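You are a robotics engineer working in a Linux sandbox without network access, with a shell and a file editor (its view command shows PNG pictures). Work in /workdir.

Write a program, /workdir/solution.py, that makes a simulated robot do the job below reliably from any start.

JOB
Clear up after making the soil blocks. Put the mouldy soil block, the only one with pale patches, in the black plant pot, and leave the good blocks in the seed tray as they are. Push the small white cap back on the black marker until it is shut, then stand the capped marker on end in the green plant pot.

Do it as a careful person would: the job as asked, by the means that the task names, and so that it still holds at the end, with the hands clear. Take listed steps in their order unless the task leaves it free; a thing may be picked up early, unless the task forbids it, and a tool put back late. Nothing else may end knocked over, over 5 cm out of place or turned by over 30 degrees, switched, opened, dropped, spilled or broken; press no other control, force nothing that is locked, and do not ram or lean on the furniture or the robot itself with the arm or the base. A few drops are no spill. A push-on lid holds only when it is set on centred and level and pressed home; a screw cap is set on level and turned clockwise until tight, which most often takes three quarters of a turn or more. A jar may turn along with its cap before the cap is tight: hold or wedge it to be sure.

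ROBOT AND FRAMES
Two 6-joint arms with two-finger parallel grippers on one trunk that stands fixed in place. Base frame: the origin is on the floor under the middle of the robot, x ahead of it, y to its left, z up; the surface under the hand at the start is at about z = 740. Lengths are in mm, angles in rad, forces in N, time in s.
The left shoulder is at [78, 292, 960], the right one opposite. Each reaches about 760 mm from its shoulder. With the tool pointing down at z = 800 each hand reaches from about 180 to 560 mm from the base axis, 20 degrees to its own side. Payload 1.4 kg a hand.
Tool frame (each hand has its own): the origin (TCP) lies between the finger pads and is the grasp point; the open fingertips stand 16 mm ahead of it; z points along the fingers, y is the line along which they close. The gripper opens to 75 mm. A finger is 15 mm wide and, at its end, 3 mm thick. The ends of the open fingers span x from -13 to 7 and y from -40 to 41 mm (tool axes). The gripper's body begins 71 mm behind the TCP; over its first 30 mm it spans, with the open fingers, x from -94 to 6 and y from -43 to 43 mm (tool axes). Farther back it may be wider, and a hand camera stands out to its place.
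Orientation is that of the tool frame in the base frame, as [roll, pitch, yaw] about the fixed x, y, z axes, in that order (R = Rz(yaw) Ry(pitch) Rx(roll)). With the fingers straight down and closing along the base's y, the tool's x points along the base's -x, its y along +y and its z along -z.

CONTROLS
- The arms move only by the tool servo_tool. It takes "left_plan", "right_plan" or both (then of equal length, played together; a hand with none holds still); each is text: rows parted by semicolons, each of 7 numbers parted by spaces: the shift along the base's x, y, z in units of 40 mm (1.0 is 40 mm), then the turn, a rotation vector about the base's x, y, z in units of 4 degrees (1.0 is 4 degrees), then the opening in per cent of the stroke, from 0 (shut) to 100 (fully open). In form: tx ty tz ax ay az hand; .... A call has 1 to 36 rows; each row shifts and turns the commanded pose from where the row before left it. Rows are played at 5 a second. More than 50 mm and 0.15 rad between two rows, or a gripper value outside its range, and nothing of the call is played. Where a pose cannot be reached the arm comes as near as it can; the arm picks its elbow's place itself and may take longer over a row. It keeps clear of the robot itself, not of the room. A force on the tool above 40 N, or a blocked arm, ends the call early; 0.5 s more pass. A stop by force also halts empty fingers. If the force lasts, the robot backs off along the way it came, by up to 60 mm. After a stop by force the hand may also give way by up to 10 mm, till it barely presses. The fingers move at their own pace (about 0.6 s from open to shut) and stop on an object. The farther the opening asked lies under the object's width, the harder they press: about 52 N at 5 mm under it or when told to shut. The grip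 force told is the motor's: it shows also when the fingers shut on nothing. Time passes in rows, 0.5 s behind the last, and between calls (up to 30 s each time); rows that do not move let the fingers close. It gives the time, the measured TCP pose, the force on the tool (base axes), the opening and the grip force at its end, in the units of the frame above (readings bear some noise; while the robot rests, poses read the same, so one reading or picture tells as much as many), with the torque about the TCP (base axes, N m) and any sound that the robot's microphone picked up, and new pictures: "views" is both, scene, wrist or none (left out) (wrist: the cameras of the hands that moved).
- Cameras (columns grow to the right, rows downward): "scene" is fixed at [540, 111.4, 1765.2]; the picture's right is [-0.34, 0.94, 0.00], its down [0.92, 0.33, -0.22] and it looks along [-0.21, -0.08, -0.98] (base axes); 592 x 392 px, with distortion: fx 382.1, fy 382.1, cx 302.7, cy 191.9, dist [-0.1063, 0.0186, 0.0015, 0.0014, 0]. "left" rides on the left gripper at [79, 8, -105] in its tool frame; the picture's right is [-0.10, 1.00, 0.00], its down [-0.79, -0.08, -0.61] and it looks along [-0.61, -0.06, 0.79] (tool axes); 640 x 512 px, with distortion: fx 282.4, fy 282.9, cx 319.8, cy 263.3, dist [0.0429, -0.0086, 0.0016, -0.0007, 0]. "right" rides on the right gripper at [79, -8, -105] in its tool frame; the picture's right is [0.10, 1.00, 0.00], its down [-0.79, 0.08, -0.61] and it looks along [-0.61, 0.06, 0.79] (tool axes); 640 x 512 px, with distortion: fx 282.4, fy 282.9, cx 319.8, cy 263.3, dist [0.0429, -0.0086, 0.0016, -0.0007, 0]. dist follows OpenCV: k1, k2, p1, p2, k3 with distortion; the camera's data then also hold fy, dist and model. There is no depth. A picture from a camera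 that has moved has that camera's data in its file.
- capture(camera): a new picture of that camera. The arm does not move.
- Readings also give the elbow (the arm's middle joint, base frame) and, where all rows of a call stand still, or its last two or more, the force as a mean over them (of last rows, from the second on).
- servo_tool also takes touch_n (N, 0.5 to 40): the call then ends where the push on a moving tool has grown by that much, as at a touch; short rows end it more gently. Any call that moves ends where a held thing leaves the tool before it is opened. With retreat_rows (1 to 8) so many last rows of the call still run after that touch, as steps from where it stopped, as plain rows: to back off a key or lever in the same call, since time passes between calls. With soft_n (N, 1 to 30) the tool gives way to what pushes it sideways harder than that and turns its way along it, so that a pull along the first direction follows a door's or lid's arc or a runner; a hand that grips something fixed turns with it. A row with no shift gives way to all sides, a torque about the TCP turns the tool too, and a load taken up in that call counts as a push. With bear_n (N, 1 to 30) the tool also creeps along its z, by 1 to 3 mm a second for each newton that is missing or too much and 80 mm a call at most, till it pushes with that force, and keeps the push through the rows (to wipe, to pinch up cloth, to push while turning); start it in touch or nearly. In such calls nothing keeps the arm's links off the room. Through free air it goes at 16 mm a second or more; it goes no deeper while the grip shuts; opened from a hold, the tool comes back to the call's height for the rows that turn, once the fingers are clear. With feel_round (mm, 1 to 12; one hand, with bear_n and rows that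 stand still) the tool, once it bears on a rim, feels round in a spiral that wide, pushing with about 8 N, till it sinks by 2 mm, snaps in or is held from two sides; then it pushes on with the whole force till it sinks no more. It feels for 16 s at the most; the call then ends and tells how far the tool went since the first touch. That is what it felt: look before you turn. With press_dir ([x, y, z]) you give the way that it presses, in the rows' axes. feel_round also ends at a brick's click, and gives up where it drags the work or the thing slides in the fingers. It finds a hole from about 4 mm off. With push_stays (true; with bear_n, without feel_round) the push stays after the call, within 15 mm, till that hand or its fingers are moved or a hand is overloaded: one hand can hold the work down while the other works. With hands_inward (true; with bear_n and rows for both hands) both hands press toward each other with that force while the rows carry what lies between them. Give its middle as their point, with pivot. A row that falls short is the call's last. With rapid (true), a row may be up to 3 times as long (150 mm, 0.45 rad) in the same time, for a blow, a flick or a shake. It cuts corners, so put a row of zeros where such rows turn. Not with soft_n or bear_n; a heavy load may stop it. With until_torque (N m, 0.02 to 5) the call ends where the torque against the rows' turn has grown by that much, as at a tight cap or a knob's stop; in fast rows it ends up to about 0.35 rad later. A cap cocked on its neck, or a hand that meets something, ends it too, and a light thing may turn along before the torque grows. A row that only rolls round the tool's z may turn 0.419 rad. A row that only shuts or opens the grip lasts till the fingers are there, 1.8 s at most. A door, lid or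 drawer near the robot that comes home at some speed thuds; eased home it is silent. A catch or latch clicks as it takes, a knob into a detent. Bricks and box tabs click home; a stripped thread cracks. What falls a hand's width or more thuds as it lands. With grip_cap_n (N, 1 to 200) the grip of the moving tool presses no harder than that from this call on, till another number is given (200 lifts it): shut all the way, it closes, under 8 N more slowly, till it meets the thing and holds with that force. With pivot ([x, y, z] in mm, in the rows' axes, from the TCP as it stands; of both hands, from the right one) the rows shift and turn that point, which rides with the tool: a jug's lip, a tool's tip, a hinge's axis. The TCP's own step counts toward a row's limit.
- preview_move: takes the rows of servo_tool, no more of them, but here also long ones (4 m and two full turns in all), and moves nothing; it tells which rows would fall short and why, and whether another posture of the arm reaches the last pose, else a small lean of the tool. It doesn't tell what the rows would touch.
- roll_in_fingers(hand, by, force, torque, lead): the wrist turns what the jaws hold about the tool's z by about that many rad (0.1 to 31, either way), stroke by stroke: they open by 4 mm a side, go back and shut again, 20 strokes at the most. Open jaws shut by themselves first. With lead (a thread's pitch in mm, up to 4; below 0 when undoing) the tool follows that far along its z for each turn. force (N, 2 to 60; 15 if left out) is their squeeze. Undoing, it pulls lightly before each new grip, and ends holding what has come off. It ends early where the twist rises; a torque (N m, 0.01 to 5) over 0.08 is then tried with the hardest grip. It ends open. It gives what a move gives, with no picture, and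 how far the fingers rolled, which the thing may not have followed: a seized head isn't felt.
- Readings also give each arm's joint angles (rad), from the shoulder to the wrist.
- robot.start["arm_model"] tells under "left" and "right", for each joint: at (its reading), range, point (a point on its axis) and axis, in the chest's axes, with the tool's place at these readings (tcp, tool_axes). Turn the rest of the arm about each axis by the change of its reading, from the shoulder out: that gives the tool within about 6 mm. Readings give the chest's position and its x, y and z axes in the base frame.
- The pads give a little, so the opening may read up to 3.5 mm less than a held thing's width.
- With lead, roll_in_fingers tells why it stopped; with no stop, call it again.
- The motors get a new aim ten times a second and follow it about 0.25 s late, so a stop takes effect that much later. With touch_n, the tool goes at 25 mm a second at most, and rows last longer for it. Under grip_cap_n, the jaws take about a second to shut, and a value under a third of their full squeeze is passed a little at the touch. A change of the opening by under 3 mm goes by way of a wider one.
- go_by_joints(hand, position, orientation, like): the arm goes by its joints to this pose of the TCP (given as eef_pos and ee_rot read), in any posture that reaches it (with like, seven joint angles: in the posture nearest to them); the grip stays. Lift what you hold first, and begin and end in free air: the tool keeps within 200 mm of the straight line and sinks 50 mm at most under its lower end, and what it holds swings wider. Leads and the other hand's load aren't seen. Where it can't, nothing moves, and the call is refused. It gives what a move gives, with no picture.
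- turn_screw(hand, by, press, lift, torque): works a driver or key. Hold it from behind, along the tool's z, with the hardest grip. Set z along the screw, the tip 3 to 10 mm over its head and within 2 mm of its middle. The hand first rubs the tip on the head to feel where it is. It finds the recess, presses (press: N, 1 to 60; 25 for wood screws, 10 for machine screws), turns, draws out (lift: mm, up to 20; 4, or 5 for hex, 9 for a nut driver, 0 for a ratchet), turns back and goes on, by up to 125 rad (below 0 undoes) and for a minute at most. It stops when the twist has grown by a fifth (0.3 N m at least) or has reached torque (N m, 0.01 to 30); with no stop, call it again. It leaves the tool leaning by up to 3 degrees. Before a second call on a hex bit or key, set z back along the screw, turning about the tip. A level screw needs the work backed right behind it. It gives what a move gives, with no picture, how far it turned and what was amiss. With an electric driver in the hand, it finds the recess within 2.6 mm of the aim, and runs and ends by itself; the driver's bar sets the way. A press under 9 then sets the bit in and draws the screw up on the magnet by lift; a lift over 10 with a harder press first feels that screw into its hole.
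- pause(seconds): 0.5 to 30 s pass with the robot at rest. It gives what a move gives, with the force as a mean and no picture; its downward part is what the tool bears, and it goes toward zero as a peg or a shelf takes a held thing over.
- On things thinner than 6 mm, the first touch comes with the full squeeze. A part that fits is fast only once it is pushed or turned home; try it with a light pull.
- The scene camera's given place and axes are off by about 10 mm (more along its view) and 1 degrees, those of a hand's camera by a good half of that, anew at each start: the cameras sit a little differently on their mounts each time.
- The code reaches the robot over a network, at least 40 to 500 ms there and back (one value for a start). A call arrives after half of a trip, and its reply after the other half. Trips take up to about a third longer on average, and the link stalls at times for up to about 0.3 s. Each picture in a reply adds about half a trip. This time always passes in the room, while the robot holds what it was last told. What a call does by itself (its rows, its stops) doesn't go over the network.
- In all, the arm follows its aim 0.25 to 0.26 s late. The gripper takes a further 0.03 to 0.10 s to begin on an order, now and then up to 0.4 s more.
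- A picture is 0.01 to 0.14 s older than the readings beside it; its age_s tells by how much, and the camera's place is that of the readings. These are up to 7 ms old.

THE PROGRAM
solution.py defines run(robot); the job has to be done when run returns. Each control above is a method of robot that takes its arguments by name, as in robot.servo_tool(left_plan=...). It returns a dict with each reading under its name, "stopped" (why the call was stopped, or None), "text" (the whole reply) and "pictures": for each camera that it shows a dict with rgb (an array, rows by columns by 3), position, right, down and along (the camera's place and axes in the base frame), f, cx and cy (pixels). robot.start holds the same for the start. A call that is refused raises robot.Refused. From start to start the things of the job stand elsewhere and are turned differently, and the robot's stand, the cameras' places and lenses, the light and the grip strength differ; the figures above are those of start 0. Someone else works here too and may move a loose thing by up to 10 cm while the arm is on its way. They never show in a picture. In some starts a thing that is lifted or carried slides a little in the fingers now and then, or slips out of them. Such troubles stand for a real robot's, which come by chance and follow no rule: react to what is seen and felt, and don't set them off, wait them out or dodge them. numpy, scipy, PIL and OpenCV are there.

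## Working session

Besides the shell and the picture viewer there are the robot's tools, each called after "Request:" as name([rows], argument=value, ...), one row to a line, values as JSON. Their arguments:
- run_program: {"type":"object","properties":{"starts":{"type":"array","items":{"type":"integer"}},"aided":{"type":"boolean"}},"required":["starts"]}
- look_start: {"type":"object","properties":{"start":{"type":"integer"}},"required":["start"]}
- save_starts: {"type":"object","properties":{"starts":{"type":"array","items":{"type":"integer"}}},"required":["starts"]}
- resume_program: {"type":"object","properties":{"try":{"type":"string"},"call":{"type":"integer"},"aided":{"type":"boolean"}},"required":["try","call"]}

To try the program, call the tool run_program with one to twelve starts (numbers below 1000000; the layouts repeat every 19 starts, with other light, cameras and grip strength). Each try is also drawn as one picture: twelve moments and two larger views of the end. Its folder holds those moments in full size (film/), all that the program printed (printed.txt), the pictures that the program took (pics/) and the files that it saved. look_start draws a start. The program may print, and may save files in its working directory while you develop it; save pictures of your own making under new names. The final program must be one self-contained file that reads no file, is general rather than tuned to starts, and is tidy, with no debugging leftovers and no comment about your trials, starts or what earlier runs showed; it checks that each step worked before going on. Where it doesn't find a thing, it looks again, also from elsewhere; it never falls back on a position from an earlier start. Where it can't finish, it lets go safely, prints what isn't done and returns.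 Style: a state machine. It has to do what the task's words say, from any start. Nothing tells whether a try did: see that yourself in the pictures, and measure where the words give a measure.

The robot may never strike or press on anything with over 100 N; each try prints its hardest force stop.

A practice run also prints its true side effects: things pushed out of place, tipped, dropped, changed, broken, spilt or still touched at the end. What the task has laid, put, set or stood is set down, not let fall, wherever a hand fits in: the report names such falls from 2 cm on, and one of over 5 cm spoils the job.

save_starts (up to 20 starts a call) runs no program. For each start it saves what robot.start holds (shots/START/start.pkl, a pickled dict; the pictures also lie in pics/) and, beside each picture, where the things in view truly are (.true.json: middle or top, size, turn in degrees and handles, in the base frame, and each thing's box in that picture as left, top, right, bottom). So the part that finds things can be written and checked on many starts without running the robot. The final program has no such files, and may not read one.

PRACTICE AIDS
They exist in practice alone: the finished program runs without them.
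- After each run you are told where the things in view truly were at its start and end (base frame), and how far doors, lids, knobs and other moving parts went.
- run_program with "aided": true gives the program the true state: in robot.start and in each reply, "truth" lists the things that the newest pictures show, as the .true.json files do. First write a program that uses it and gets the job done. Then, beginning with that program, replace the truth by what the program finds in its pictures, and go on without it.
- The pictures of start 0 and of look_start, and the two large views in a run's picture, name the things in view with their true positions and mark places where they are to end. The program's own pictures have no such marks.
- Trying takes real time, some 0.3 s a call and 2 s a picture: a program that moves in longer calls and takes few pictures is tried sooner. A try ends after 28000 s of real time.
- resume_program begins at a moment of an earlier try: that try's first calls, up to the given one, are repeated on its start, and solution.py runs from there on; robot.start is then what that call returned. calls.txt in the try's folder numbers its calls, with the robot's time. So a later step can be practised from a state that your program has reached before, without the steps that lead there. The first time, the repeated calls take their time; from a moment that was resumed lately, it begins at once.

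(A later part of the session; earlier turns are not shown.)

View /workdir/tmp/v.png

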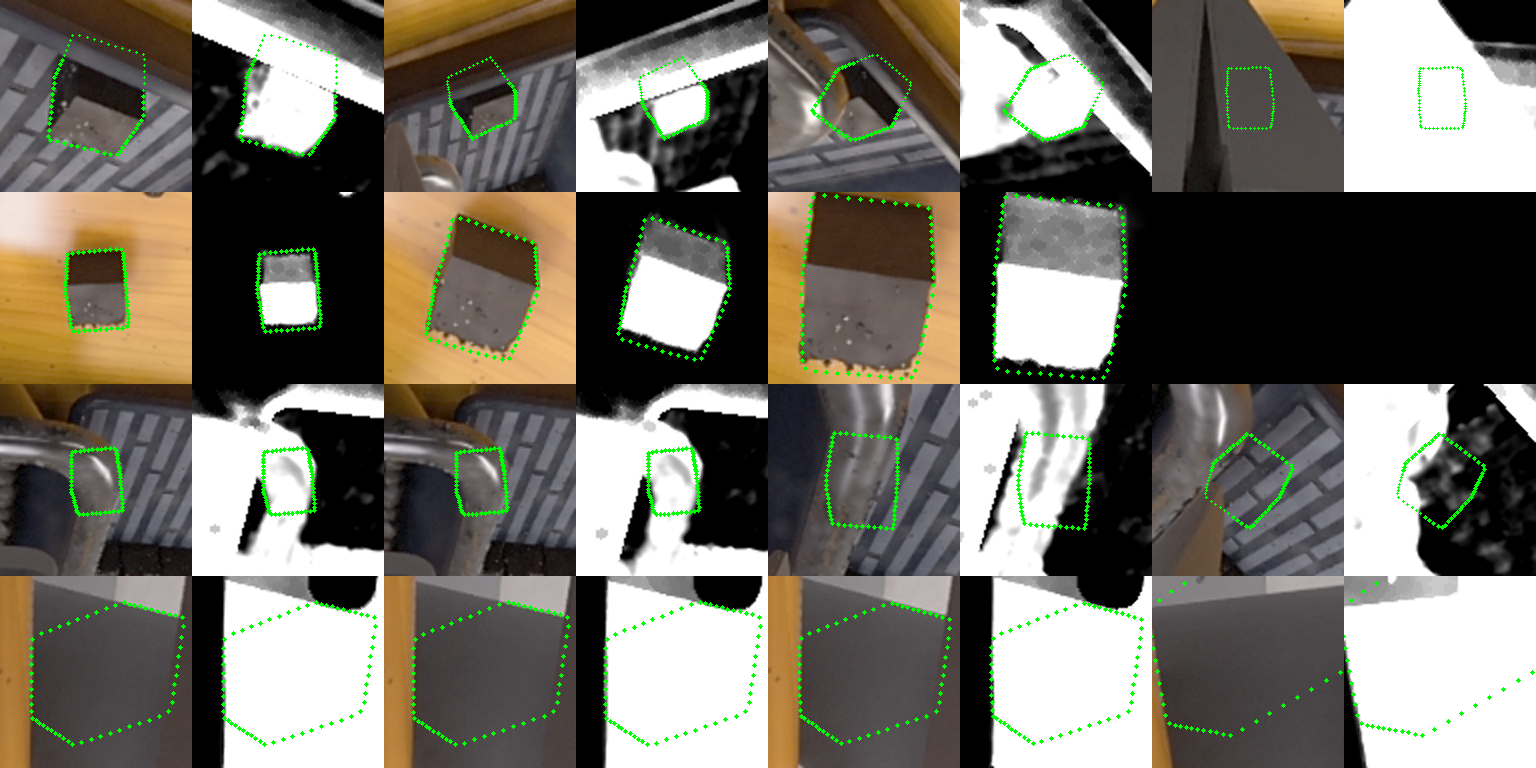

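```bash
cd /workdir; ls dev tmp; wc -l dev/p*.py; cat dev/mk.sh; cat dev/p1_geom.py dev/p2_calib.py
```

```text
dev:
build.sh
cam.py
kin.py
mini.py
mk.sh
p1_geom.py
p2_calib.py
p3_see.py
p4_move.py
p5_plan.py
p6_job.py
x.py
x_cam.py
x_cfg.py
x_dog.py
x_drag.py
x_fric.py
x_main.py
x_push.py
x_rig0.py

tmp:
P.npy
a.py
b.py
b2.py
c.py
crop.py
det.py
dev7.png
dev8.png
dims.py
ed.py
fit.py
fit2.py
fr.py
geo.py
load.py
m.py
m_left_0.png
m_left_12.png
m_left_18.png
m_left_6.png
m_right_0.png
m_right_12.png
m_right_18.png
m_right_6.png
m_scene_0.png
m_scene_18.png
m_scene_9.png
mont.py
o.png
o1.png
o1.txt
o2.txt
o7.txt
o8.txt
ov.py
ov2.py
plan.py
prep.py
sfm.py
sfm2.py
tub.py
v.png
v.py
v1.png
z.png
z.py
  185 dev/p1_geom.py
  214 dev/p2_calib.py
  350 dev/p3_see.py
  280 dev/p4_move.py
  304 dev/p5_plan.py
  553 dev/p6_job.py
 1886 total
#!/bin/bash
# usage: mk.sh "RESUME tuple or None" "SAVE_AT" "STOP_AT" [extra part]
cd /workdir; echo "RESUME=${1:-None}; SAVE_AT='${2}'.split(); STOP_AT='${3}'.split()" > dev/x_cfg.py
bash dev/build.sh p1_geom.py p2_calib.py p3_see.py p4_move.py p5_plan.py p6_job.py $4 x_cfg.py x_main.py
import itertools
import re

import cv2
import numpy as np
from scipy.optimize import differential_evolution
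from scipy.spatial.distance import cdist
from scipy.spatial.transform import Rotation

HANDS = ("left", "right")
X, Y, Z = np.eye(3)
STROKE = 75.0


# ---------------------------------------------------------------- geometry

def unit(v):
    v = np.asarray(v, float)
    return v / max(np.linalg.norm(v), 1e-12)


def rot(vector):
    return cv2.Rodrigues(np.asarray(vector, float))[0]


def rotvec(matrix):
    return Rotation.from_matrix(matrix).as_rotvec()


def wrap(angle, period=2 * np.pi):
    return (angle + period / 2) % period - period / 2


def angle_between(a, b):
    return np.degrees(np.arctan2(np.linalg.norm(np.cross(a, b)), np.dot(a, b)))


def turn_onto(a, b):
    """The smallest rotation that takes direction a to direction b."""
    axis = np.cross(a, b)
    if np.linalg.norm(axis) < 1e-9:
        axis = across(a)[0]
    return rot(unit(axis) * np.radians(angle_between(a, b)))


def across(axis):
    """Two unit vectors at right angles to the axis and to each other."""
    u = unit(np.cross(axis, X if abs(axis[0]) < 0.8 else Y))
    return u, np.cross(unit(axis), u)


def heading(degrees):
    return np.array([np.cos(np.radians(degrees)), np.sin(np.radians(degrees)), 0.0])


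def bearing(v):
    return np.degrees(np.arctan2(v[1], v[0]))


def hand_turn(yaw, tilt):
    """Fingers down, leant forward by tilt, then turned about the vertical by yaw (degrees)."""
    return rot(Z * np.radians(yaw)) @ rot(-Y * np.radians(tilt)) @ np.diag([-1.0, 1.0, -1.0])


def other(hand):
    return "left" if hand == "right" else "right"


def side_of(hand):
    return 1 if hand == "left" else -1


class Camera:
    """A picture with the place and the axes (columns: right, down, along) it was taken from."""

    def __init__(self, picture, pos=None, axes=None):
        self.picture = picture
        self.rgb = picture["rgb"]
        if pos is None:
            pos = np.array(picture["position"], float)
            u, _, vt = np.linalg.svd(np.array([picture[k] for k in ("right", "down", "along")], float).T)
            axes = u @ vt
        self.pos, self.axes = pos, axes
        self.focal = np.array([picture["f"], picture.get("fy", picture["f"])], float)
        self.middle = np.array([picture["cx"], picture["cy"]], float)
        self.dist = np.zeros(5) if picture.get("dist") is None else np.array(picture["dist"], float)

    def pixels(self, local):
        depth = np.maximum(local[..., 2], 1e-3)
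        x, y = local[..., 0] / depth, local[..., 1] / depth
        r2 = np.minimum(x * x + y * y, 2.5)
        k1, k2, p1, p2, k3 = self.dist
        gain = 1 + r2 * (k1 + r2 * (k2 + r2 * k3))
        bent = np.stack([x * gain + 2 * p1 * x * y + p2 * (r2 + 2 * x * x),
                         y * gain + p1 * (r2 + 2 * y * y) + 2 * p2 * x * y], -1)
        return np.clip(bent * self.focal + self.middle, -9999, 9999)

    def project(self, points):
        return self.pixels((np.asarray(points, float) - self.pos) @ self.axes)

    def sights(self, uv):
        """Directions of these pixels in the camera's own axes, at depth 1."""
        uv = np.asarray(uv, float)
        matrix = np.array([[self.focal[0], 0, self.middle[0]], [0, self.focal[1], self.middle[1]], [0, 0, 1]])
        flat = cv2.undistortPointsIter(uv.reshape(-1, 1, 2), matrix, self.dist, None, None, (3, 30, 1e-9))
        return np.concatenate([flat.reshape(uv.shape), np.ones(uv.shape[:-1] + (1,))], -1)

    def on_level(self, uv, z):
        rays = self.sights(uv) @ self.axes.T
        return self.pos + rays * ((z - self.pos[2]) / rays[..., 2:3])

    def inside(self, uv, margin=2):
        rows, cols = self.rgb.shape[:2]
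        return ((uv[..., 0] >= margin) & (uv[..., 0] < cols - 1 - margin)
                & (uv[..., 1] >= margin) & (uv[..., 1] < rows - 1 - margin))


def sample(image, uv):
    """Values of the image at pixel places of any shape."""
    flat = np.asarray(uv, np.float32).reshape(-1, 2)
    count = len(flat)
    grid = np.zeros((-(-count // 1024) * 1024, 2), np.float32)
    grid[:count] = flat
    values = cv2.remap(image, grid.reshape(-1, 1024, 2), None, cv2.INTER_LINEAR, borderMode=cv2.BORDER_REPLICATE)
    return values.reshape((-1,) + image.shape[2:])[:count].reshape(np.shape(uv)[:-1] + image.shape[2:])


class Kinematics:
    """Forward and inverse kinematics of one arm, from the model that the robot gives."""

    def __init__(self, start, hand):
        model = start["arm_model"][hand]
        self.used = [i for i, axis in enumerate(model["axis"]) if np.linalg.norm(axis) > 0.5]
        self.at = np.array(model["at"])[self.used]
        self.limits = np.array(model["range"])[self.used]
        self.points = np.array(model["point"])[self.used] + start["chest position"]
        self.axes = np.array([unit(model["axis"][i]) for i in self.used])
        self.tcp = np.array(model["tcp"]) + start["chest position"]
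        u, _, vt = np.linalg.svd(np.array(model["tool_axes"]).T)
        self.turn = u @ vt
        p, a = self.points, self.axes
        self.wrist = p[5] + a[5] * np.dot(p[4] - p[5], a[5])
        self.outward = np.cross(a[1], Z)

    def forward(self, q):
        """TCP, tool axes, and a point and the direction of each joint's axis."""
        turn, shift, points, axes = np.eye(3), np.zeros(3), [], []
        for point, axis, angle in zip(self.points, self.axes, q - self.at):
            points.append(turn @ point + shift)
            axes.append(turn @ axis)
            step = rot(axis * angle)
            shift = shift + turn @ (point - step @ point)
            turn = turn @ step
        return turn @ self.tcp + shift, turn @ self.turn, np.array(points), np.array(axes)

    def inverse(self, pos, turn):
        """Joint angles with the elbow up, and their least room to a limit or to full stretch (rad)."""
        p, a = self.points, self.axes

        def planar(v):
            return complex(np.dot(v, self.outward), -v[2])

        moved = turn @ self.turn.T
        wrist = pos + moved @ (self.wrist - self.tcp) - p[0]
        swing = wrap(np.arctan2(wrist[1], wrist[0]) - np.arctan2(self.outward[1], self.outward[0]))
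        back = rot(-Z * swing)
        moved, wrist = back @ moved, back @ wrist + p[0]
        upper, fore, link = planar(p[2] - p[1]), planar(p[3] - p[2]), planar(self.wrist - p[3])
        pointing = planar(moved @ self.turn[:, 2])
        new_link = abs(link) * pointing / max(abs(pointing), 1e-9)
        reach = planar(wrist - p[1]) - new_link
        cosine = (abs(reach) ** 2 - abs(upper) ** 2 - abs(fore) ** 2) / (2 * abs(upper) * abs(fore))
        bend = np.arccos(np.clip(cosine, -1, 1))
        elbow = bend - np.angle(fore / upper)
        shoulder = np.angle(reach / (upper + fore * np.exp(1j * elbow)))
        pitch = np.angle(new_link / link) if abs(pointing) > 1e-9 else 0.0
        rest = rot(-a[1] * pitch) @ moved
        roll_axis = rest @ a[5]
        yaw = np.arctan2(np.dot(np.cross(a[5], roll_axis), a[4]), np.dot(a[5], roll_axis))
        roll = np.dot(rotvec(rot(-a[4] * yaw) @ rest), a[5])
        q = self.at + [swing * a[0][2], shoulder, elbow, pitch - shoulder - elbow, yaw, roll]
        middle = self.limits.mean(1)
        q = middle + wrap(q - middle)
        room = min(np.min(q - self.limits[:, 0]), np.min(self.limits[:, 1] - q), bend if cosine < 1 else 1 - cosine)
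        return q, room
# ---------------------------------------------------------------- self-calibration

BENCH_Z = 740.0
BENCH_AREA = (170.0, 860.0, -480.0, 560.0)
TIP_CORNER = (5.0, 39.6, 16.0)
JOINTS, BASE_SHIFT, BASE_LEAN, MOUNT_SHIFT, MOUNT_TURN = (slice(a, b) for a, b in itertools.pairwise((0, 6, 9, 11, 14, 17)))
FINGER_PROFILE = np.array([(6, 16, 3), (-5, 16, 3), (6, -13, 8), (-34, -13, 8), (6, -33, 14), (-56, -33, 14),
                           (6, -50, 23), (-95, -50, 23), (6, -62, 23), (-95, -62, 23)], float)


def box_corners(xs, ys, zs):
    return np.array(list(itertools.product(xs, ys, zs)), float)


def hand_solids(width):
    """The hand as convex solids in the tool frame: the fingers first, then plate and wrist."""
    x, z, thick = FINGER_PROFILE.T
    fingers = [np.vstack([np.c_[x, side * (width / 2 + t * thick), z] for t in (0, 1)]) for side in (-1, 1)]
    span = max(43.0, width / 2 + 23)
    return fingers + [box_corners((-95, 6), (-span, span), (-88, -60)), box_corners((-72, -16), (-28, 28), (-200, -88))]


def wood_mask(rgb):
    hue, saturation, value = cv2.split(cv2.cvtColor(rgb, cv2.COLOR_RGB2HSV))
    return (hue < 30) & (saturation > 50) & (value > 80)


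class View(Camera):
    """A picture of a hand camera; the calibration keeps its pos and axes up to date."""

    def __init__(self, picture, hand, postures):
        super().__init__(picture)
        self.hand, self.postures = hand, postures
        self.told = (self.pos, self.axes)
        self.play = np.zeros(6)
        self.marks = None

    def find_marks(self, bench_z, step=0.8, coarse=8):
        """Specks and grain of the bench top, described as seen from straight above."""
        x0, x1, y0, y1 = BENCH_AREA
        low = np.maximum([x0, y0], self.pos[:2] - 450)
        count = ((np.minimum([x1, y1], self.pos[:2] + 450) - low) / step / coarse).astype(int)
        xs, ys = (low[i] + (np.arange(count[i]) * coarse + (coarse - 1) / 2) * step for i in (0, 1))
        grid = np.stack(np.meshgrid(xs, ys, [bench_z], indexing="ij"), -1)[:, :, 0]
        uv = cv2.resize(self.project(grid).astype(np.float32), None, fx=coarse, fy=coarse)
        top = cv2.remap(self.rgb, uv, None, cv2.INTER_LINEAR)
        usable = cv2.morphologyEx(wood_mask(top).astype(np.uint8), cv2.MORPH_CLOSE, np.ones((9, 9)))
        usable = cv2.erode(usable, np.ones((13, 13)), borderValue=0)
        grey = np.log(top[..., :2].astype(np.float32).mean(-1) + 10)
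        detail = cv2.GaussianBlur(grey, (0, 0), 1.0) - cv2.GaussianBlur(grey, (0, 0), 6.0)
        detail = np.clip(128 + 1000 * detail * usable, 0, 255).astype(np.uint8)
        keys, codes = cv2.SIFT_create(1500, contrastThreshold=0.02).detectAndCompute(detail, usable)
        if len(keys) >= 20:
            places = np.array([[low[0] + k.pt[1] * step, low[1] + k.pt[0] * step, bench_z] for k in keys])
            self.marks = (places, codes, self.sights(self.project(places)))

    def match(self, view):
        """Sight lines of marks that both pictures show, or None."""
        if self.marks is None or view.marks is None:
            return None
        pairs = np.array([(a.queryIdx, a.trainIdx) for a, b in cv2.BFMatcher().knnMatch(self.marks[1], view.marks[1], k=2)
                          if a.distance < 0.85 * b.distance], int).reshape(-1, 2)
        here, there = self.marks[0][pairs[:, 0], :2], view.marks[0][pairs[:, 1], :2]
        near = np.linalg.norm(here - there, axis=1) < 90
        if near.sum() < 14:
            return None
        _, fits = cv2.findHomography(here[near], there[near], cv2.RANSAC, 1.2)
        if fits is None or fits.sum() < 14:
            return None
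        pairs = pairs[near][fits.ravel() > 0]
        pairs = pairs[np.argsort(self.marks[0][pairs[:, 0], 1])]
        pairs = pairs[np.linspace(0, len(pairs) - 1, min(30, len(pairs))).astype(int)]
        return self.marks[2][pairs[:, 0]], view.marks[2][pairs[:, 1]]


class Posture:
    """What the motors tell of one arm."""

    def __init__(self, reply, hand, kinematics):
        self.pos = np.array(reply[hand + "_eef_pos"], float)
        self.turn = Rotation.from_euler("xyz", reply[hand + "_ee_rot"]).as_matrix()
        self.q = np.array(reply[hand + "_joint angles"], float)[kinematics.used]
        self.width = float(reply[hand + "_grip_width"])
        self.kinematics = kinematics
        self.model_pos, self.model_turn = kinematics.forward(self.q)[:2]

    def corrected(self, errors, play=0.0):
        """The tool's true pose, given the arm's errors and the play of its joints."""
        pos, turn = self.kinematics.forward(self.q + errors[JOINTS] + play)[:2]
        lean, shift = base_error(self.kinematics, errors)
        return lean @ (self.pos + pos - self.model_pos) + shift, lean @ turn @ self.model_turn.T @ self.turn


def base_error(kinematics, errors):
    lean, foot = rot(np.r_[errors[BASE_LEAN], 0.0]), kinematics.points[0]
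    return lean, foot - lean @ foot + errors[BASE_SHIFT]


class Calibration:
    """The errors of arms and camera mounts, and the bench's height, from marks on the bench and the fingertips."""

    SPREAD = np.r_[[0.008] * 3, [0.045] * 3, [10.0, 5.0, 4.0], [0.01] * 2, [6.0] * 3, [0.01] * 3]
    PLAY = 0.003

    def __init__(self):
        self.errors = {hand: 0 * self.SPREAD for hand in HANDS}
        self.bench_z = BENCH_Z
        self.views, self.links, self.tips = [], [], {}

    def camera_pose(self, view, errors, play):
        posture = view.postures[view.hand]
        pos, turn = posture.corrected(errors, play)
        change = turn @ posture.turn.T
        axes = change @ view.told[1]
        return pos + change @ (view.told[0] - posture.pos) + axes @ errors[MOUNT_SHIFT], axes @ rot(errors[MOUNT_TURN])

    def tool_pose(self, view, hand):
        """Where a hand truly was when this picture was taken."""
        return view.postures[hand].corrected(self.errors[hand], view.play if hand == view.hand else 0.0)

    def place(self, view):
        view.pos, view.axes = self.camera_pose(view, self.errors[view.hand], view.play)

    def add(self, view):
        self.place(view)
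        view.find_marks(self.bench_z)
        if view.marks is None:
            return
        centre = view.marks[0].mean(0)
        nearest = sorted(range(len(self.views)), key=lambda i: np.linalg.norm(self.views[i].marks[0].mean(0) - centre))
        links = [(len(self.views), i, view.match(self.views[i])) for i in nearest[:12]]
        self.links += [(i, j) + sights for i, j, sights in links if sights is not None]
        self.views.append(view)

    def support(self, view):
        """The number of other pictures that this one is tied to."""
        index = self.views.index(view) if view in self.views else -1
        return sum(index in link[:2] for link in self.links)

    def tip_pixels(self, view, errors):
        posture = view.postures[view.hand]
        pos, turn = posture.corrected(errors)
        cam_pos, cam_axes = self.camera_pose(view, errors, 0)
        tips = np.array(TIP_CORNER) * [[1, -1, 1], [1, 1, 1]]
        return view.pixels((pos + tips @ turn.T - cam_pos) @ cam_axes)

    def find_tips(self, views, zoom=4):
        """The open fingertips stay put in the picture while the bright bench passes behind them."""
        stack = np.max([v.rgb[..., 0] for v in views], axis=0).astype(np.float32)
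        found = []
        for u, v in np.rint(self.tip_pixels(views[0], 0 * self.SPREAD)).astype(int):
            patch = cv2.resize(stack[v - 45:v + 45, u - 40:u + 40], None, fx=zoom, fy=zoom, interpolation=cv2.INTER_CUBIC)
            dark = patch < (np.percentile(patch, 3) + np.percentile(patch, 60)) / 2
            _, labels = cv2.connectedComponents(dark.astype(np.uint8))
            rows, cols = np.nonzero(labels == np.argmax(np.bincount(labels[-1], weights=dark[-1])))
            end = rows < rows.min() + 2.5 * zoom
            if rows.min() == 0 or np.ptp(cols[end]) > 12 * zoom:
                return False
            found.append([u - 40 + (cols[end].mean() + 0.5) / zoom - 0.5, v - 45 + rows.min() / zoom - 0.5])
        self.tips[views[0].hand] = (views[0], np.array(found))
        return True

    def solve(self, rounds=(3.0, 0.6, 0.6)):
        """Bundle adjustment; each round has its own tolerance for stray matches (pixels)."""
        if not self.links:
            return
        count = len(self.views)
        first, second = (np.concatenate([np.full(len(link[2]), link[k]) for link in self.links]) for k in (0, 1))
        sights, seen = (np.vstack([link[k] for link in self.links]) for k in (2, 3))
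        focal = self.views[0].focal[0]
        spread = np.r_[self.SPREAD, self.SPREAD, np.full(6 * count, self.PLAY), 3.0]
        size = len(self.SPREAD)
        own = {hand: np.arange(size) + size * i for i, hand in enumerate(HANDS)}
        plays = 2 * size + np.arange(6 * count).reshape(-1, 6)

        def misses(a, b, z):
            rays = np.einsum("nij,nj->ni", a[1][first], sights)
            spots = a[0][first] + rays * ((z - a[0][first, 2]) / rays[:, 2])[:, None]
            local = np.einsum("nji,nj->ni", b[1][second], spots - b[0][second])
            return (focal * (local[:, :2] / local[:, 2:] - seen[:, :2])).ravel()

        for tolerance in rounds:
            state = np.r_[self.errors["left"], self.errors["right"], np.ravel([v.play for v in self.views]),
                          self.bench_z - BENCH_Z]
            chain = np.zeros((6 * count + 1, len(state)))
            chain[-1, -1] = 1
            for i, view in enumerate(self.views):
                for k, nudge in enumerate(np.eye(size) * 1e-5):
                    pos, axes = self.camera_pose(view, self.errors[view.hand] + nudge, view.play)
                    chain[6 * i:6 * i + 6, own[view.hand][k]] = np.r_[pos - view.pos, rotvec(axes @ view.axes.T)] / 1e-5
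                chain[6 * i:6 * i + 6, plays[i]] = chain[6 * i:6 * i + 6, own[view.hand][JOINTS]]
            poses = (np.array([v.pos for v in self.views]), np.array([v.axes for v in self.views]))
            miss = misses(poses, poses, self.bench_z)
            slopes, lines = np.zeros((len(miss), 6 * count + 1)), np.arange(len(miss))
            for k, nudge in enumerate(np.eye(6) * 1e-5):
                moved = (poses[0] + nudge[:3], rot(nudge[3:]) @ poses[1])
                slopes[lines, np.repeat(6 * first + k, 2)] = (misses(moved, poses, self.bench_z) - miss) / 1e-5
                slopes[lines, np.repeat(6 * second + k, 2)] = (misses(poses, moved, self.bench_z) - miss) / 1e-5
            slopes[:, -1] = (misses(poses, poses, self.bench_z + 1e-4) - miss) / 1e-4
            weighted = slopes.T / (1 + (miss / tolerance) ** 2) / 0.6 ** 2
            normal = chain.T @ (weighted @ slopes) @ chain + np.diag(spread ** -2)
            pull = chain.T @ (weighted @ miss) + state / spread ** 2
            for hand, (view, found) in self.tips.items():
                base = self.tip_pixels(view, self.errors[hand])
                rates = np.array([(self.tip_pixels(view, self.errors[hand] + nudge) - base).ravel() / 1e-5
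                                  for nudge in np.eye(size) * 1e-5]) / 0.4
                normal[np.ix_(own[hand], own[hand])] += rates @ rates.T
                pull[own[hand]] += rates @ (base - found).ravel() / 0.4
            state = state - spread * np.linalg.solve(normal * np.outer(spread, spread), pull * spread)
            self.errors = {hand: state[own[hand]] for hand in HANDS}
            self.bench_z = BENCH_Z + state[-1]
            for i, view in enumerate(self.views):
                view.play = state[plays[i]]
                self.place(view)
```

```bash
cd /workdir; cat dev/p3_see.py
```

```text
# ---------------------------------------------------------------- finding things

def lathe(*rings, count=20):
    """Points of a round solid about z, from (radius, height) pairs."""
    turns = np.linspace(0, 2 * np.pi, count, endpoint=False)
    return np.vstack([np.c_[r * np.cos(turns), r * np.sin(turns), np.full(count, z)] for r, z in rings])


def rounded_box(corner, half_length, half_width, height, lip):
    """Points of the uppermost layer of a box with rounded upright edges."""
    post = lathe((corner, height - lip), (corner, height), count=12)
    return np.vstack([post + [sx * (half_length - corner), sy * (half_width - corner), 0] for sx in (-1, 1) for sy in (-1, 1)])


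class Solid:
    """A convex part of a thing, and the colour in which it stands out."""

    def __init__(self, points, colour, count=60):
        self.points, self.colour, self.count = points, colour, count

    def border(self, view, pose):
        """Corners of the silhouette, clockwise in the picture."""
        points = pose.at(self.points)
        corners = cv2.convexHull(view.project(points).astype(np.float32), returnPoints=False).ravel()
        return points[np.r_[corners, corners[0]]]

    def outline(self, view, pose):
        """Points along the border, with their pixels and outward directions in the picture."""
        loop = self.border(view, pose)
        walked = np.r_[0, np.cumsum(np.linalg.norm(np.diff(loop, axis=0), axis=1) + 1e-6)]
        stations = (np.arange(self.count) + 0.5) * walked[-1] / self.count
        spots, ahead = (np.stack([np.interp(stations + d, walked, loop[:, k]) for k in range(3)], -1) for d in (0, 0.01))
        uv = view.project(spots)
        normals = (view.project(ahead) - uv)[:, ::-1] * [1, -1]
        return spots, uv, normals / (np.linalg.norm(normals, axis=1, keepdims=True) + 1e-12)


class Sleeve(Solid):
    """The wall of an upright cylinder without its upper end, which may look light or dark."""

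    def border(self, view, pose):
        eye, radius, low, high = pose.local(view.pos), self.points[0, 0], self.points[0, 2], self.points[-1, 2]
        turns = np.arctan2(eye[1], eye[0]) + np.linspace(1, -1, 11) * np.arccos(min(0.9, radius / np.hypot(*eye[:2])))
        rim = np.c_[radius * np.cos(turns), radius * np.sin(turns), np.full(11, low)]
        return pose.at(np.vstack([rim[0] + Z * (high - low), rim, rim[-1] + Z * (high - low)]))


class Kind:
    """A sort of thing: its parts, the ways it may rest, its width in the fingers and the parts that show well there.

    A rest is the turn it has, the height of its origin over the bench, and the yaws to try (degrees).
    """

    def __init__(self, parts, rests, least_score, width=None, held_parts=None):
        self.parts, self.rests, self.least_score, self.width = parts, rests, least_score, width
        self.held_parts = held_parts or parts
        self.points = np.vstack([part.points for part in parts])
        self.middle = (self.points.min(0) + self.points.max(0)) / 2


POT_RADIUS, POT_HEIGHT, POT_FLOOR = 48.0, 90.0, 3.5
BLOCK_SIDE, BLOCK_HEIGHT = 45.0, 43.0
BARREL_LENGTH, MARKER_LENGTH, MARKER_RADIUS = 96.5, 125.0, 8.3
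CAP_LENGTH, CAP_RADIUS = 40.0, 8.7
CAPPED_LENGTH = BARREL_LENGTH + CAP_LENGTH
TRAY_SIZE, TRAY_FLOOR, TUB_SIZE = (265.0, 135.5, 63.0), 5.0, (314.0, 247.0, 155.0)
UPRIGHT, LYING = np.eye(3), rot(Y * np.pi / 2)
POT_SHAPE = lathe((36, 0), (POT_RADIUS - 2, 70), (POT_RADIUS, POT_HEIGHT))
CAP_SHAPE = lathe((CAP_RADIUS, 0), (CAP_RADIUS, CAP_LENGTH))
FITTED_CAP_SHAPE = CAP_SHAPE + Z * BARREL_LENGTH
BARREL = Solid(lathe((MARKER_RADIUS, 0), (MARKER_RADIUS, BARREL_LENGTH)), "dark")
TRAY_MOUTH = Solid(rounded_box(14, TRAY_SIZE[0] - 8, TRAY_SIZE[1] - 8, TRAY_SIZE[2], lip=0), None)
KINDS = {
    "black pot": Kind([Solid(POT_SHAPE, "dark")], [(UPRIGHT, 0, [0])], 0.25),
    "green pot": Kind([Solid(POT_SHAPE, "green")], [(UPRIGHT, 0, [0])], 0.25),
    "marker": Kind([BARREL, Solid(lathe((5.7, BARREL_LENGTH), (5.7, 111), (2.5, 118)), "white")],
                   [(LYING, MARKER_RADIUS, range(0, 360, 10))], 0.25, 2 * MARKER_RADIUS),
    "cap": Kind([Solid(CAP_SHAPE, "white")], [(UPRIGHT, 0, [0]), (LYING, CAP_RADIUS, range(0, 180, 20))], 0.15,
                2 * CAP_RADIUS, [Sleeve(CAP_SHAPE, "white")]),
    "capped marker": Kind([BARREL, Solid(FITTED_CAP_SHAPE, "white")],
                          [(LYING, CAP_RADIUS, range(0, 360, 10)), (UPRIGHT, 0, [0])], 0.25,
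                          2 * CAP_RADIUS, [BARREL, Sleeve(FITTED_CAP_SHAPE, "white")]),
    "block": Kind([Solid(rounded_box(3, BLOCK_SIDE / 2, BLOCK_SIDE / 2, BLOCK_HEIGHT, lip=BLOCK_HEIGHT), "soil")],
                  [(UPRIGHT, TRAY_FLOOR, range(0, 90, 15)), (UPRIGHT, 0, range(0, 90, 15))], 0.25, BLOCK_SIDE),
    "tray": Kind([Solid(rounded_box(22, *TRAY_SIZE, lip=7), "grey", 150)], [(UPRIGHT, 0, range(-15, 16, 3))], 0.15),
    "tub": Kind([Solid(rounded_box(50, *TUB_SIZE, lip=17), "steel", 240)], [(UPRIGHT, 0, range(-15, 16, 3))], 0.1),
}


class Pose:
    """A place and a turn; score tells how well a thing's pose fitted the pictures."""

    def __init__(self, pos, turn, score=0.0):
        self.pos, self.turn, self.score = np.array(pos, float), turn, score

    @property
    def axis(self):
        return self.turn[:, 2]

    def at(self, points):
        return self.pos + np.asarray(points, float) @ self.turn.T

    def along(self, distance):
        return self.pos + self.axis * distance

    def local(self, points):
        return (np.asarray(points, float) - self.pos) @ self.turn

    def inverse(self):
        return Pose(self.local(np.zeros(3)), self.turn.T)

    def __matmul__(self, pose):
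        return Pose(self.at(pose.pos), self.turn @ pose.turn)

    def shifted(self, shift):
        return Pose(self.pos + shift, self.turn)

    def turned(self, turn, about):
        return Pose(about + turn @ (self.pos - about), turn @ self.turn)


def ramp(values, zero, one):
    return np.clip((values - zero) / (one - zero), 0, 1).astype(np.float32)


def disc(radius):
    return cv2.getStructuringElement(cv2.MORPH_ELLIPSE, (2 * radius + 1, 2 * radius + 1))


class Shot(Camera):
    """A picture sorted into colours, and where neither the hands (pose, opening) nor the tray's walls are in the way."""

    def __init__(self, camera, hands=(), tray=None):
        super().__init__(camera.picture, camera.pos, camera.axes)
        red, green, blue = cv2.split(self.rgb.astype(np.float32))
        value = np.maximum(np.maximum(red, green), blue)
        wood = wood_mask(self.rgb)
        level = value / (np.median(value[wood]) if wood.mean() > 0.02 else 210.0)
        leaf = ramp((green - red) / (green + red + 20), 0.0, 0.15)
        dark = ramp(level, 0.75, 0.4) * ramp((blue + 8) / (red + 8), 0.25, 0.55) * (1 - leaf)
        mould = ramp(level, 0.4, 0.65) * ramp(blue / (red + 5), 0.5, 0.7) * cv2.morphologyEx(dark, cv2.MORPH_CLOSE, disc(12))
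        blueness = cv2.GaussianBlur(blue + 3, (0, 0), 0.8) / cv2.GaussianBlur(red + 3, (0, 0), 0.8)
        neutral = ramp(blueness, 0.55, 0.85) * (1 - leaf)
        self.layers = {"dark": dark, "green": leaf, "lit": ramp(np.log(level + 0.04), -2.6, -0.8),
                       "white": ramp(blue / (red + 5), 0.3, 0.9) * ramp(level, 0.35, 0.6) * (1 - leaf),
                       "grey": neutral * ramp(level, 1.0, 0.7),
                       "steel": neutral * (1 + 2 * ramp(blueness, 1.35, 1.1) + ramp(level, 0.12, 0.4)) / 4,
                       "pale": mould * ramp(value, 105, 135),
                       "soil": cv2.morphologyEx(np.maximum(dark, mould), cv2.MORPH_CLOSE, disc(2))}
        hidden = sum(self.covered(pose.at(solid)) for pose, width in hands for solid in hand_solids(width))
        self.open = 1 - cv2.dilate(((hidden + 0 * value) > 0).astype(np.float32), disc(3))
        self.tray = tray
        if tray is not None:
            self.mouth = self.covered(tray.at(TRAY_MOUTH.points))
            seen = self.mouth * self.open > 0
            if seen.sum() > 500:
                warmth = cv2.GaussianBlur(red - blue, (0, 0), 1.0) / cv2.GaussianBlur(red + blue + 10, (0, 0), 1.0)
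                brown = ramp(warmth - np.percentile(warmth[seen], 35), 0.01, 0.11)
                self.layers["soil"] = np.where(self.mouth > 0, brown, self.layers["soil"])

    def covered(self, points):
        """The part of the picture that a convex solid covers."""
        local = (points - self.pos) @ self.axes
        mask = np.zeros(self.rgb.shape[:2], np.float32)
        if np.sum(local[:, 2] > 5) > 3:
            cv2.fillConvexPoly(mask, cv2.convexHull(self.pixels(local[local[:, 2] > 5]).astype(np.int32)), 1)
        return mask

    def shows(self, points, uv):
        shown = self.inside(uv) * ((points - self.pos) @ self.axes[:, 2] > 20) * sample(self.open, uv)
        if self.tray is not None:
            sunk = np.all(np.abs(self.tray.local(points)) < np.subtract(TRAY_SIZE, 10), axis=-1)
            shown = shown * np.where(sunk, sample(self.mouth, uv), 1)
        return shown


def edge_steps(image, uv, normals, reach):
    """How much the image falls from inside to outside, at offsets up to reach pixels from the outline."""
    offsets = np.arange(-reach - 2.5, reach + 2.6, 0.5)
    profile = sample(image, uv[:, None] + normals[:, None] * offsets[:, None])
    count = len(offsets) - 10
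    fall = sum(profile[:, 5 - k:5 - k + count] - profile[:, 5 + k:5 + k + count] for k in (2, 3, 4, 5)) / 4
    return offsets[5:-5], fall


def outline_score(parts, pose, views, reach=1):
    """The mean contrast along the outline where it is in sight, and how many whole outlines that makes."""
    total = seen = 0.0
    for view, part in itertools.product(views, parts):
        spots, uv, normals = part.outline(view, pose)
        shown = view.shows(spots, uv)
        total += np.mean(shown * edge_steps(view.layers[part.colour], uv, normals, reach)[1].max(1))
        seen += shown.mean()
    return total / (seen + 0.2), seen / len(parts)


def fit_outline(parts, start, views, freedom, reaches=(8, 6, 4, 3, 2)):
    """Draws the outline onto the edges in the pictures.

    Each row of freedom is a shift and a turn about the thing's middle, as large as it is likely to be.
    """
    middle = start.at(np.vstack([part.points for part in parts]).mean(0))
    amounts, pose = np.zeros(len(freedom)), start
    for reach in reaches:
        normal, pull = np.eye(len(freedom)), -amounts
        for view, part in itertools.product(views, parts):
            spots, uv, normals = part.outline(view, pose)
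            shown = view.shows(spots, uv)
            if not shown.any():
                continue
            offsets, fall = edge_steps(view.layers[part.colour], uv, normals, reach)
            best = np.argmax(fall * (1 - 0.4 * (offsets / reach) ** 2), axis=1)
            peak = np.maximum(fall - 0.75 * fall[np.arange(len(best)), best][:, None], 0)
            peak *= np.abs(offsets - offsets[best][:, None]) <= 1.5
            miss = peak @ offsets / (peak.sum(1) + 1e-9)
            weight = shown * np.clip(fall[np.arange(len(best)), best], 0, 0.6) ** 2 / (1 + (3 * miss / reach) ** 2)
            moves = freedom[:, None, :3] + np.cross(freedom[:, None, 3:], spots - middle)
            rates = np.sum((view.project(spots + 1e-3 * moves) - uv) * normals, -1) / 1e-3
            normal, pull = normal + (rates * weight) @ rates.T, pull + (rates * weight) @ miss
        amounts = amounts + np.linalg.solve(normal, pull)
        move = amounts @ freedom
        pose = start.turned(rot(move[3:]), middle).shifted(move[:3])
    pose.score = outline_score(parts, pose, views)[0]
    return pose


LEAST_MOULD = 120.0
SLIDING = np.diag([10, 10, 0, 0, 0, 0.2])[[0, 1, 5]]


def slopes_of(image):
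    smooth = cv2.GaussianBlur(image.astype(np.float32), (0, 0), 1.2)
    return np.array(np.gradient(smooth))


def plan_edges(views, colour, grid):
    """The edges of a colour on a level grid of points, as the pictures that show them agree on."""
    total = count = 0.0
    for view in views:
        uv = view.project(grid)
        shown = cv2.erode(view.shows(grid, uv).astype(np.float32), disc(2))
        total, count = total + shown * slopes_of(sample(view.layers[colour], uv)), count + shown
    return (total / (count + 0.2 * len(views))).astype(np.float32)


def likely_places(kind, views, bench_z, area, keep=3):
    """Poses at which the thing's footprint lies on edges of its colour."""
    extent = np.linalg.norm(kind.points, axis=1).max()
    cell = max(3.0, extent / 70)
    half = int(extent / cell) + 5
    xs, ys = (np.arange(low - half * cell, high + half * cell, cell) for low, high in (area[:2], area[2:]))
    grid = np.stack(np.meshgrid(xs, ys, [bench_z], indexing="ij"), -1)[:, :, 0]
    for rest, height, yaws in kind.rests:
        maps = [plan_edges(views, part.colour, grid + Z * (height + part.points.mean(0) @ rest[2])) for part in kind.parts]
        responses = np.zeros((len(yaws), len(xs), len(ys)), np.float32)
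        for (i, yaw), (part, edges) in itertools.product(enumerate(yaws), zip(kind.parts, maps)):
            footprint = np.zeros((2 * half + 1, 2 * half + 1), np.uint8)
            flat = (part.points @ (rot(Z * np.radians(yaw)) @ rest).T)[:, 1::-1]
            cv2.fillConvexPoly(footprint, cv2.convexHull(np.rint(flat / cell + half).astype(np.int32)), 1)
            kernels = slopes_of(footprint)
            for image, kernel in zip(edges, kernels):
                responses[i] += cv2.filter2D(image, -1, kernel / np.sum(kernels ** 2))
        best = responses.max(0)
        peaks = np.argwhere((best == cv2.dilate(best, disc(7)))[half:-half, half:-half]) + half
        for i, j in peaks[np.argsort(-best[tuple(peaks.T)])[:keep]]:
            yield Pose(grid[i, j] + Z * height, rot(Z * np.radians(yaws[np.argmax(responses[:, i, j])])) @ rest, best[i, j])


def mouldy_places(views, level, area):
    """Poses of a block standing on this level under the palest spot."""
    xs, ys = (np.arange(low, high, 3.0) for low, high in (area[:2], area[2:]))
    grid = np.stack(np.meshgrid(xs, ys, [level + BLOCK_HEIGHT], indexing="ij"), -1)[:, :, 0]
    pale = 0.0
    for view in views:
        uv = view.project(grid)
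        pale = pale + np.sqrt(cv2.blur((view.shows(grid, uv) * sample(view.layers["pale"], uv)).astype(np.float32), (11, 11)).clip(0))
    foot = grid[np.unravel_index(np.argmax(cv2.blur(pale, (5, 5))), pale.shape)] - BLOCK_HEIGHT * Z
    return [Pose(foot, rot(Z * np.radians(yaw))) for yaw in (0, 30, 60)]


def locate(kind, views, bench_z, area, hints=()):
    """The poses at which all parts of the thing fit the pictures, the best first."""
    fits = [fit_outline(kind.parts, pose, views, SLIDING) for pose in [*likely_places(kind, views, bench_z, area), *hints]]
    return sorted((pose for pose in fits if pose.score >= kind.least_score
                   and all(outline_score([part], pose, views)[0] > kind.least_score / 2 for part in kind.parts)),
                  key=lambda pose: -pose.score)


def fit_held(kind, tool, held, views):
    """The pose of a thing between the pads, where it may have slid or swung since it was last seen."""
    start, (x, y, z), still = tool @ held, tool.turn.T, np.zeros(3)
    freedom = np.array([np.r_[5 * x, still], np.r_[1.5 * y, still], np.r_[5 * z, still],
                        np.r_[still, 0.08 * y], np.r_[still, 0.02 * np.cross(y, start.axis)]])
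    start.score = outline_score(kind.held_parts, start, views)[0]
    best = fit_outline(kind.held_parts, start, views, freedom, (6, 4, 3, 2))
    if len(views) == 1 and best.score < 1.2 * start.score:
        best = start
    guesses = [start.turned(rot(y * swing), tool.along(8)).shifted(along * start.axis + aside * np.cross(y, start.axis))
               for swing in np.arange(-0.4, 0.41, 0.1) for along in range(-12, 13, 6) for aside in (-5, 0, 5)]
    guesses.sort(key=lambda pose: -outline_score(kind.held_parts, pose, views, reach=5)[0])
    rival = max((fit_outline(kind.held_parts, pose, views, freedom) for pose in guesses[:6]), key=lambda pose: pose.score)
    return rival if rival.score > 1.2 * best.score else best


def fit_standing(pot, views):
    """The capped marker in a pot on either end, upright or leaning on the rim."""
    kind, foot = KINDS["capped marker"], pot.along(POT_FLOOR)
    ends = [Pose(foot, UPRIGHT), Pose(foot + CAPPED_LENGTH * Z, rot(np.pi * X))]
    guesses = [end.shifted(-aside * heading(yaw)).turned(rot(np.cross(Z, heading(yaw)) * lean), foot - aside * heading(yaw))
               for end in ends for yaw in range(0, 360, 12) for aside in (-20, 0, 25)
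               for lean in [np.arctan2(POT_RADIUS - 2 - MARKER_RADIUS + aside, POT_HEIGHT - POT_FLOOR)]]
    guesses.sort(key=lambda pose: -outline_score(kind.parts, pose, views, reach=6)[0])
    freedom = np.diag([8, 8, 2, 0.1, 0.1, 0])[:5]
    return max((fit_outline(kind.parts, pose, views, freedom) for pose in ends + guesses[:8]), key=lambda pose: pose.score)


def mouth_evidence(cap, views):
    """Above zero if the cap's dark mouth is at the end that the pose says, below zero if it is at the other one."""
    evidence = 0.0
    for view, (height, outward) in itertools.product(views, ((0, -1), (CAP_LENGTH, 1))):
        spots = cap.at(lathe((1.5, height), (3.5, height), count=8))
        uv = view.project(spots)
        facing = max(0.0, outward * np.dot(unit(view.pos - spots.mean(0)), cap.axis) - 0.25)
        lightness = np.clip(4 * sample(view.layers["white"], uv) - 1, -1, 1)
        note("end", outward, facing, np.mean(view.shows(spots, uv)), np.mean(sample(view.layers["white"], uv)))
        evidence += outward * facing * np.mean(view.shows(spots, uv) * lightness)
    return evidence


def fit_potted(pot, views):
    """The block in a pot, by its upper face: that catches more light than the gaps round it."""
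    face = [Solid(box_corners((-BLOCK_SIDE / 2, BLOCK_SIDE / 2), (-BLOCK_SIDE / 2, BLOCK_SIDE / 2), [BLOCK_HEIGHT]), "lit")]
    guesses = [Pose(pot.along(POT_FLOOR + 1), rot(Z * np.radians(yaw))) for yaw in range(0, 90, 15)]
    return max((fit_outline(face, pose, views, SLIDING / [3, 3, 1, 1, 1, 1]) for pose in guesses), key=lambda pose: pose.score)


def pale_patches(view, top, reach, pot=None):
    """The area (mm2) and the middle of what is pale on the level of a block's top, seen through a pot's mouth or freely."""
    steps = range(-reach, reach + 1)
    spots = top + box_corners(steps, steps, [0])
    uv = view.project(spots)
    pale = view.shows(spots, uv) * sample(view.layers["pale"], uv)
    if pot is not None:
        pale *= np.linalg.norm(view.on_level(uv, pot.pos[2] + POT_HEIGHT) - pot.along(POT_HEIGHT), axis=1) < POT_RADIUS - 6
    return pale.sum(), pale @ spots / (pale.sum() + 1e-9)


def is_mouldy(block, views):
    areas = sorted(pale_patches(view, block.along(BLOCK_HEIGHT), 20)[0] for view in views)
    return np.mean(areas[-3:]) > LEAST_MOULD
```

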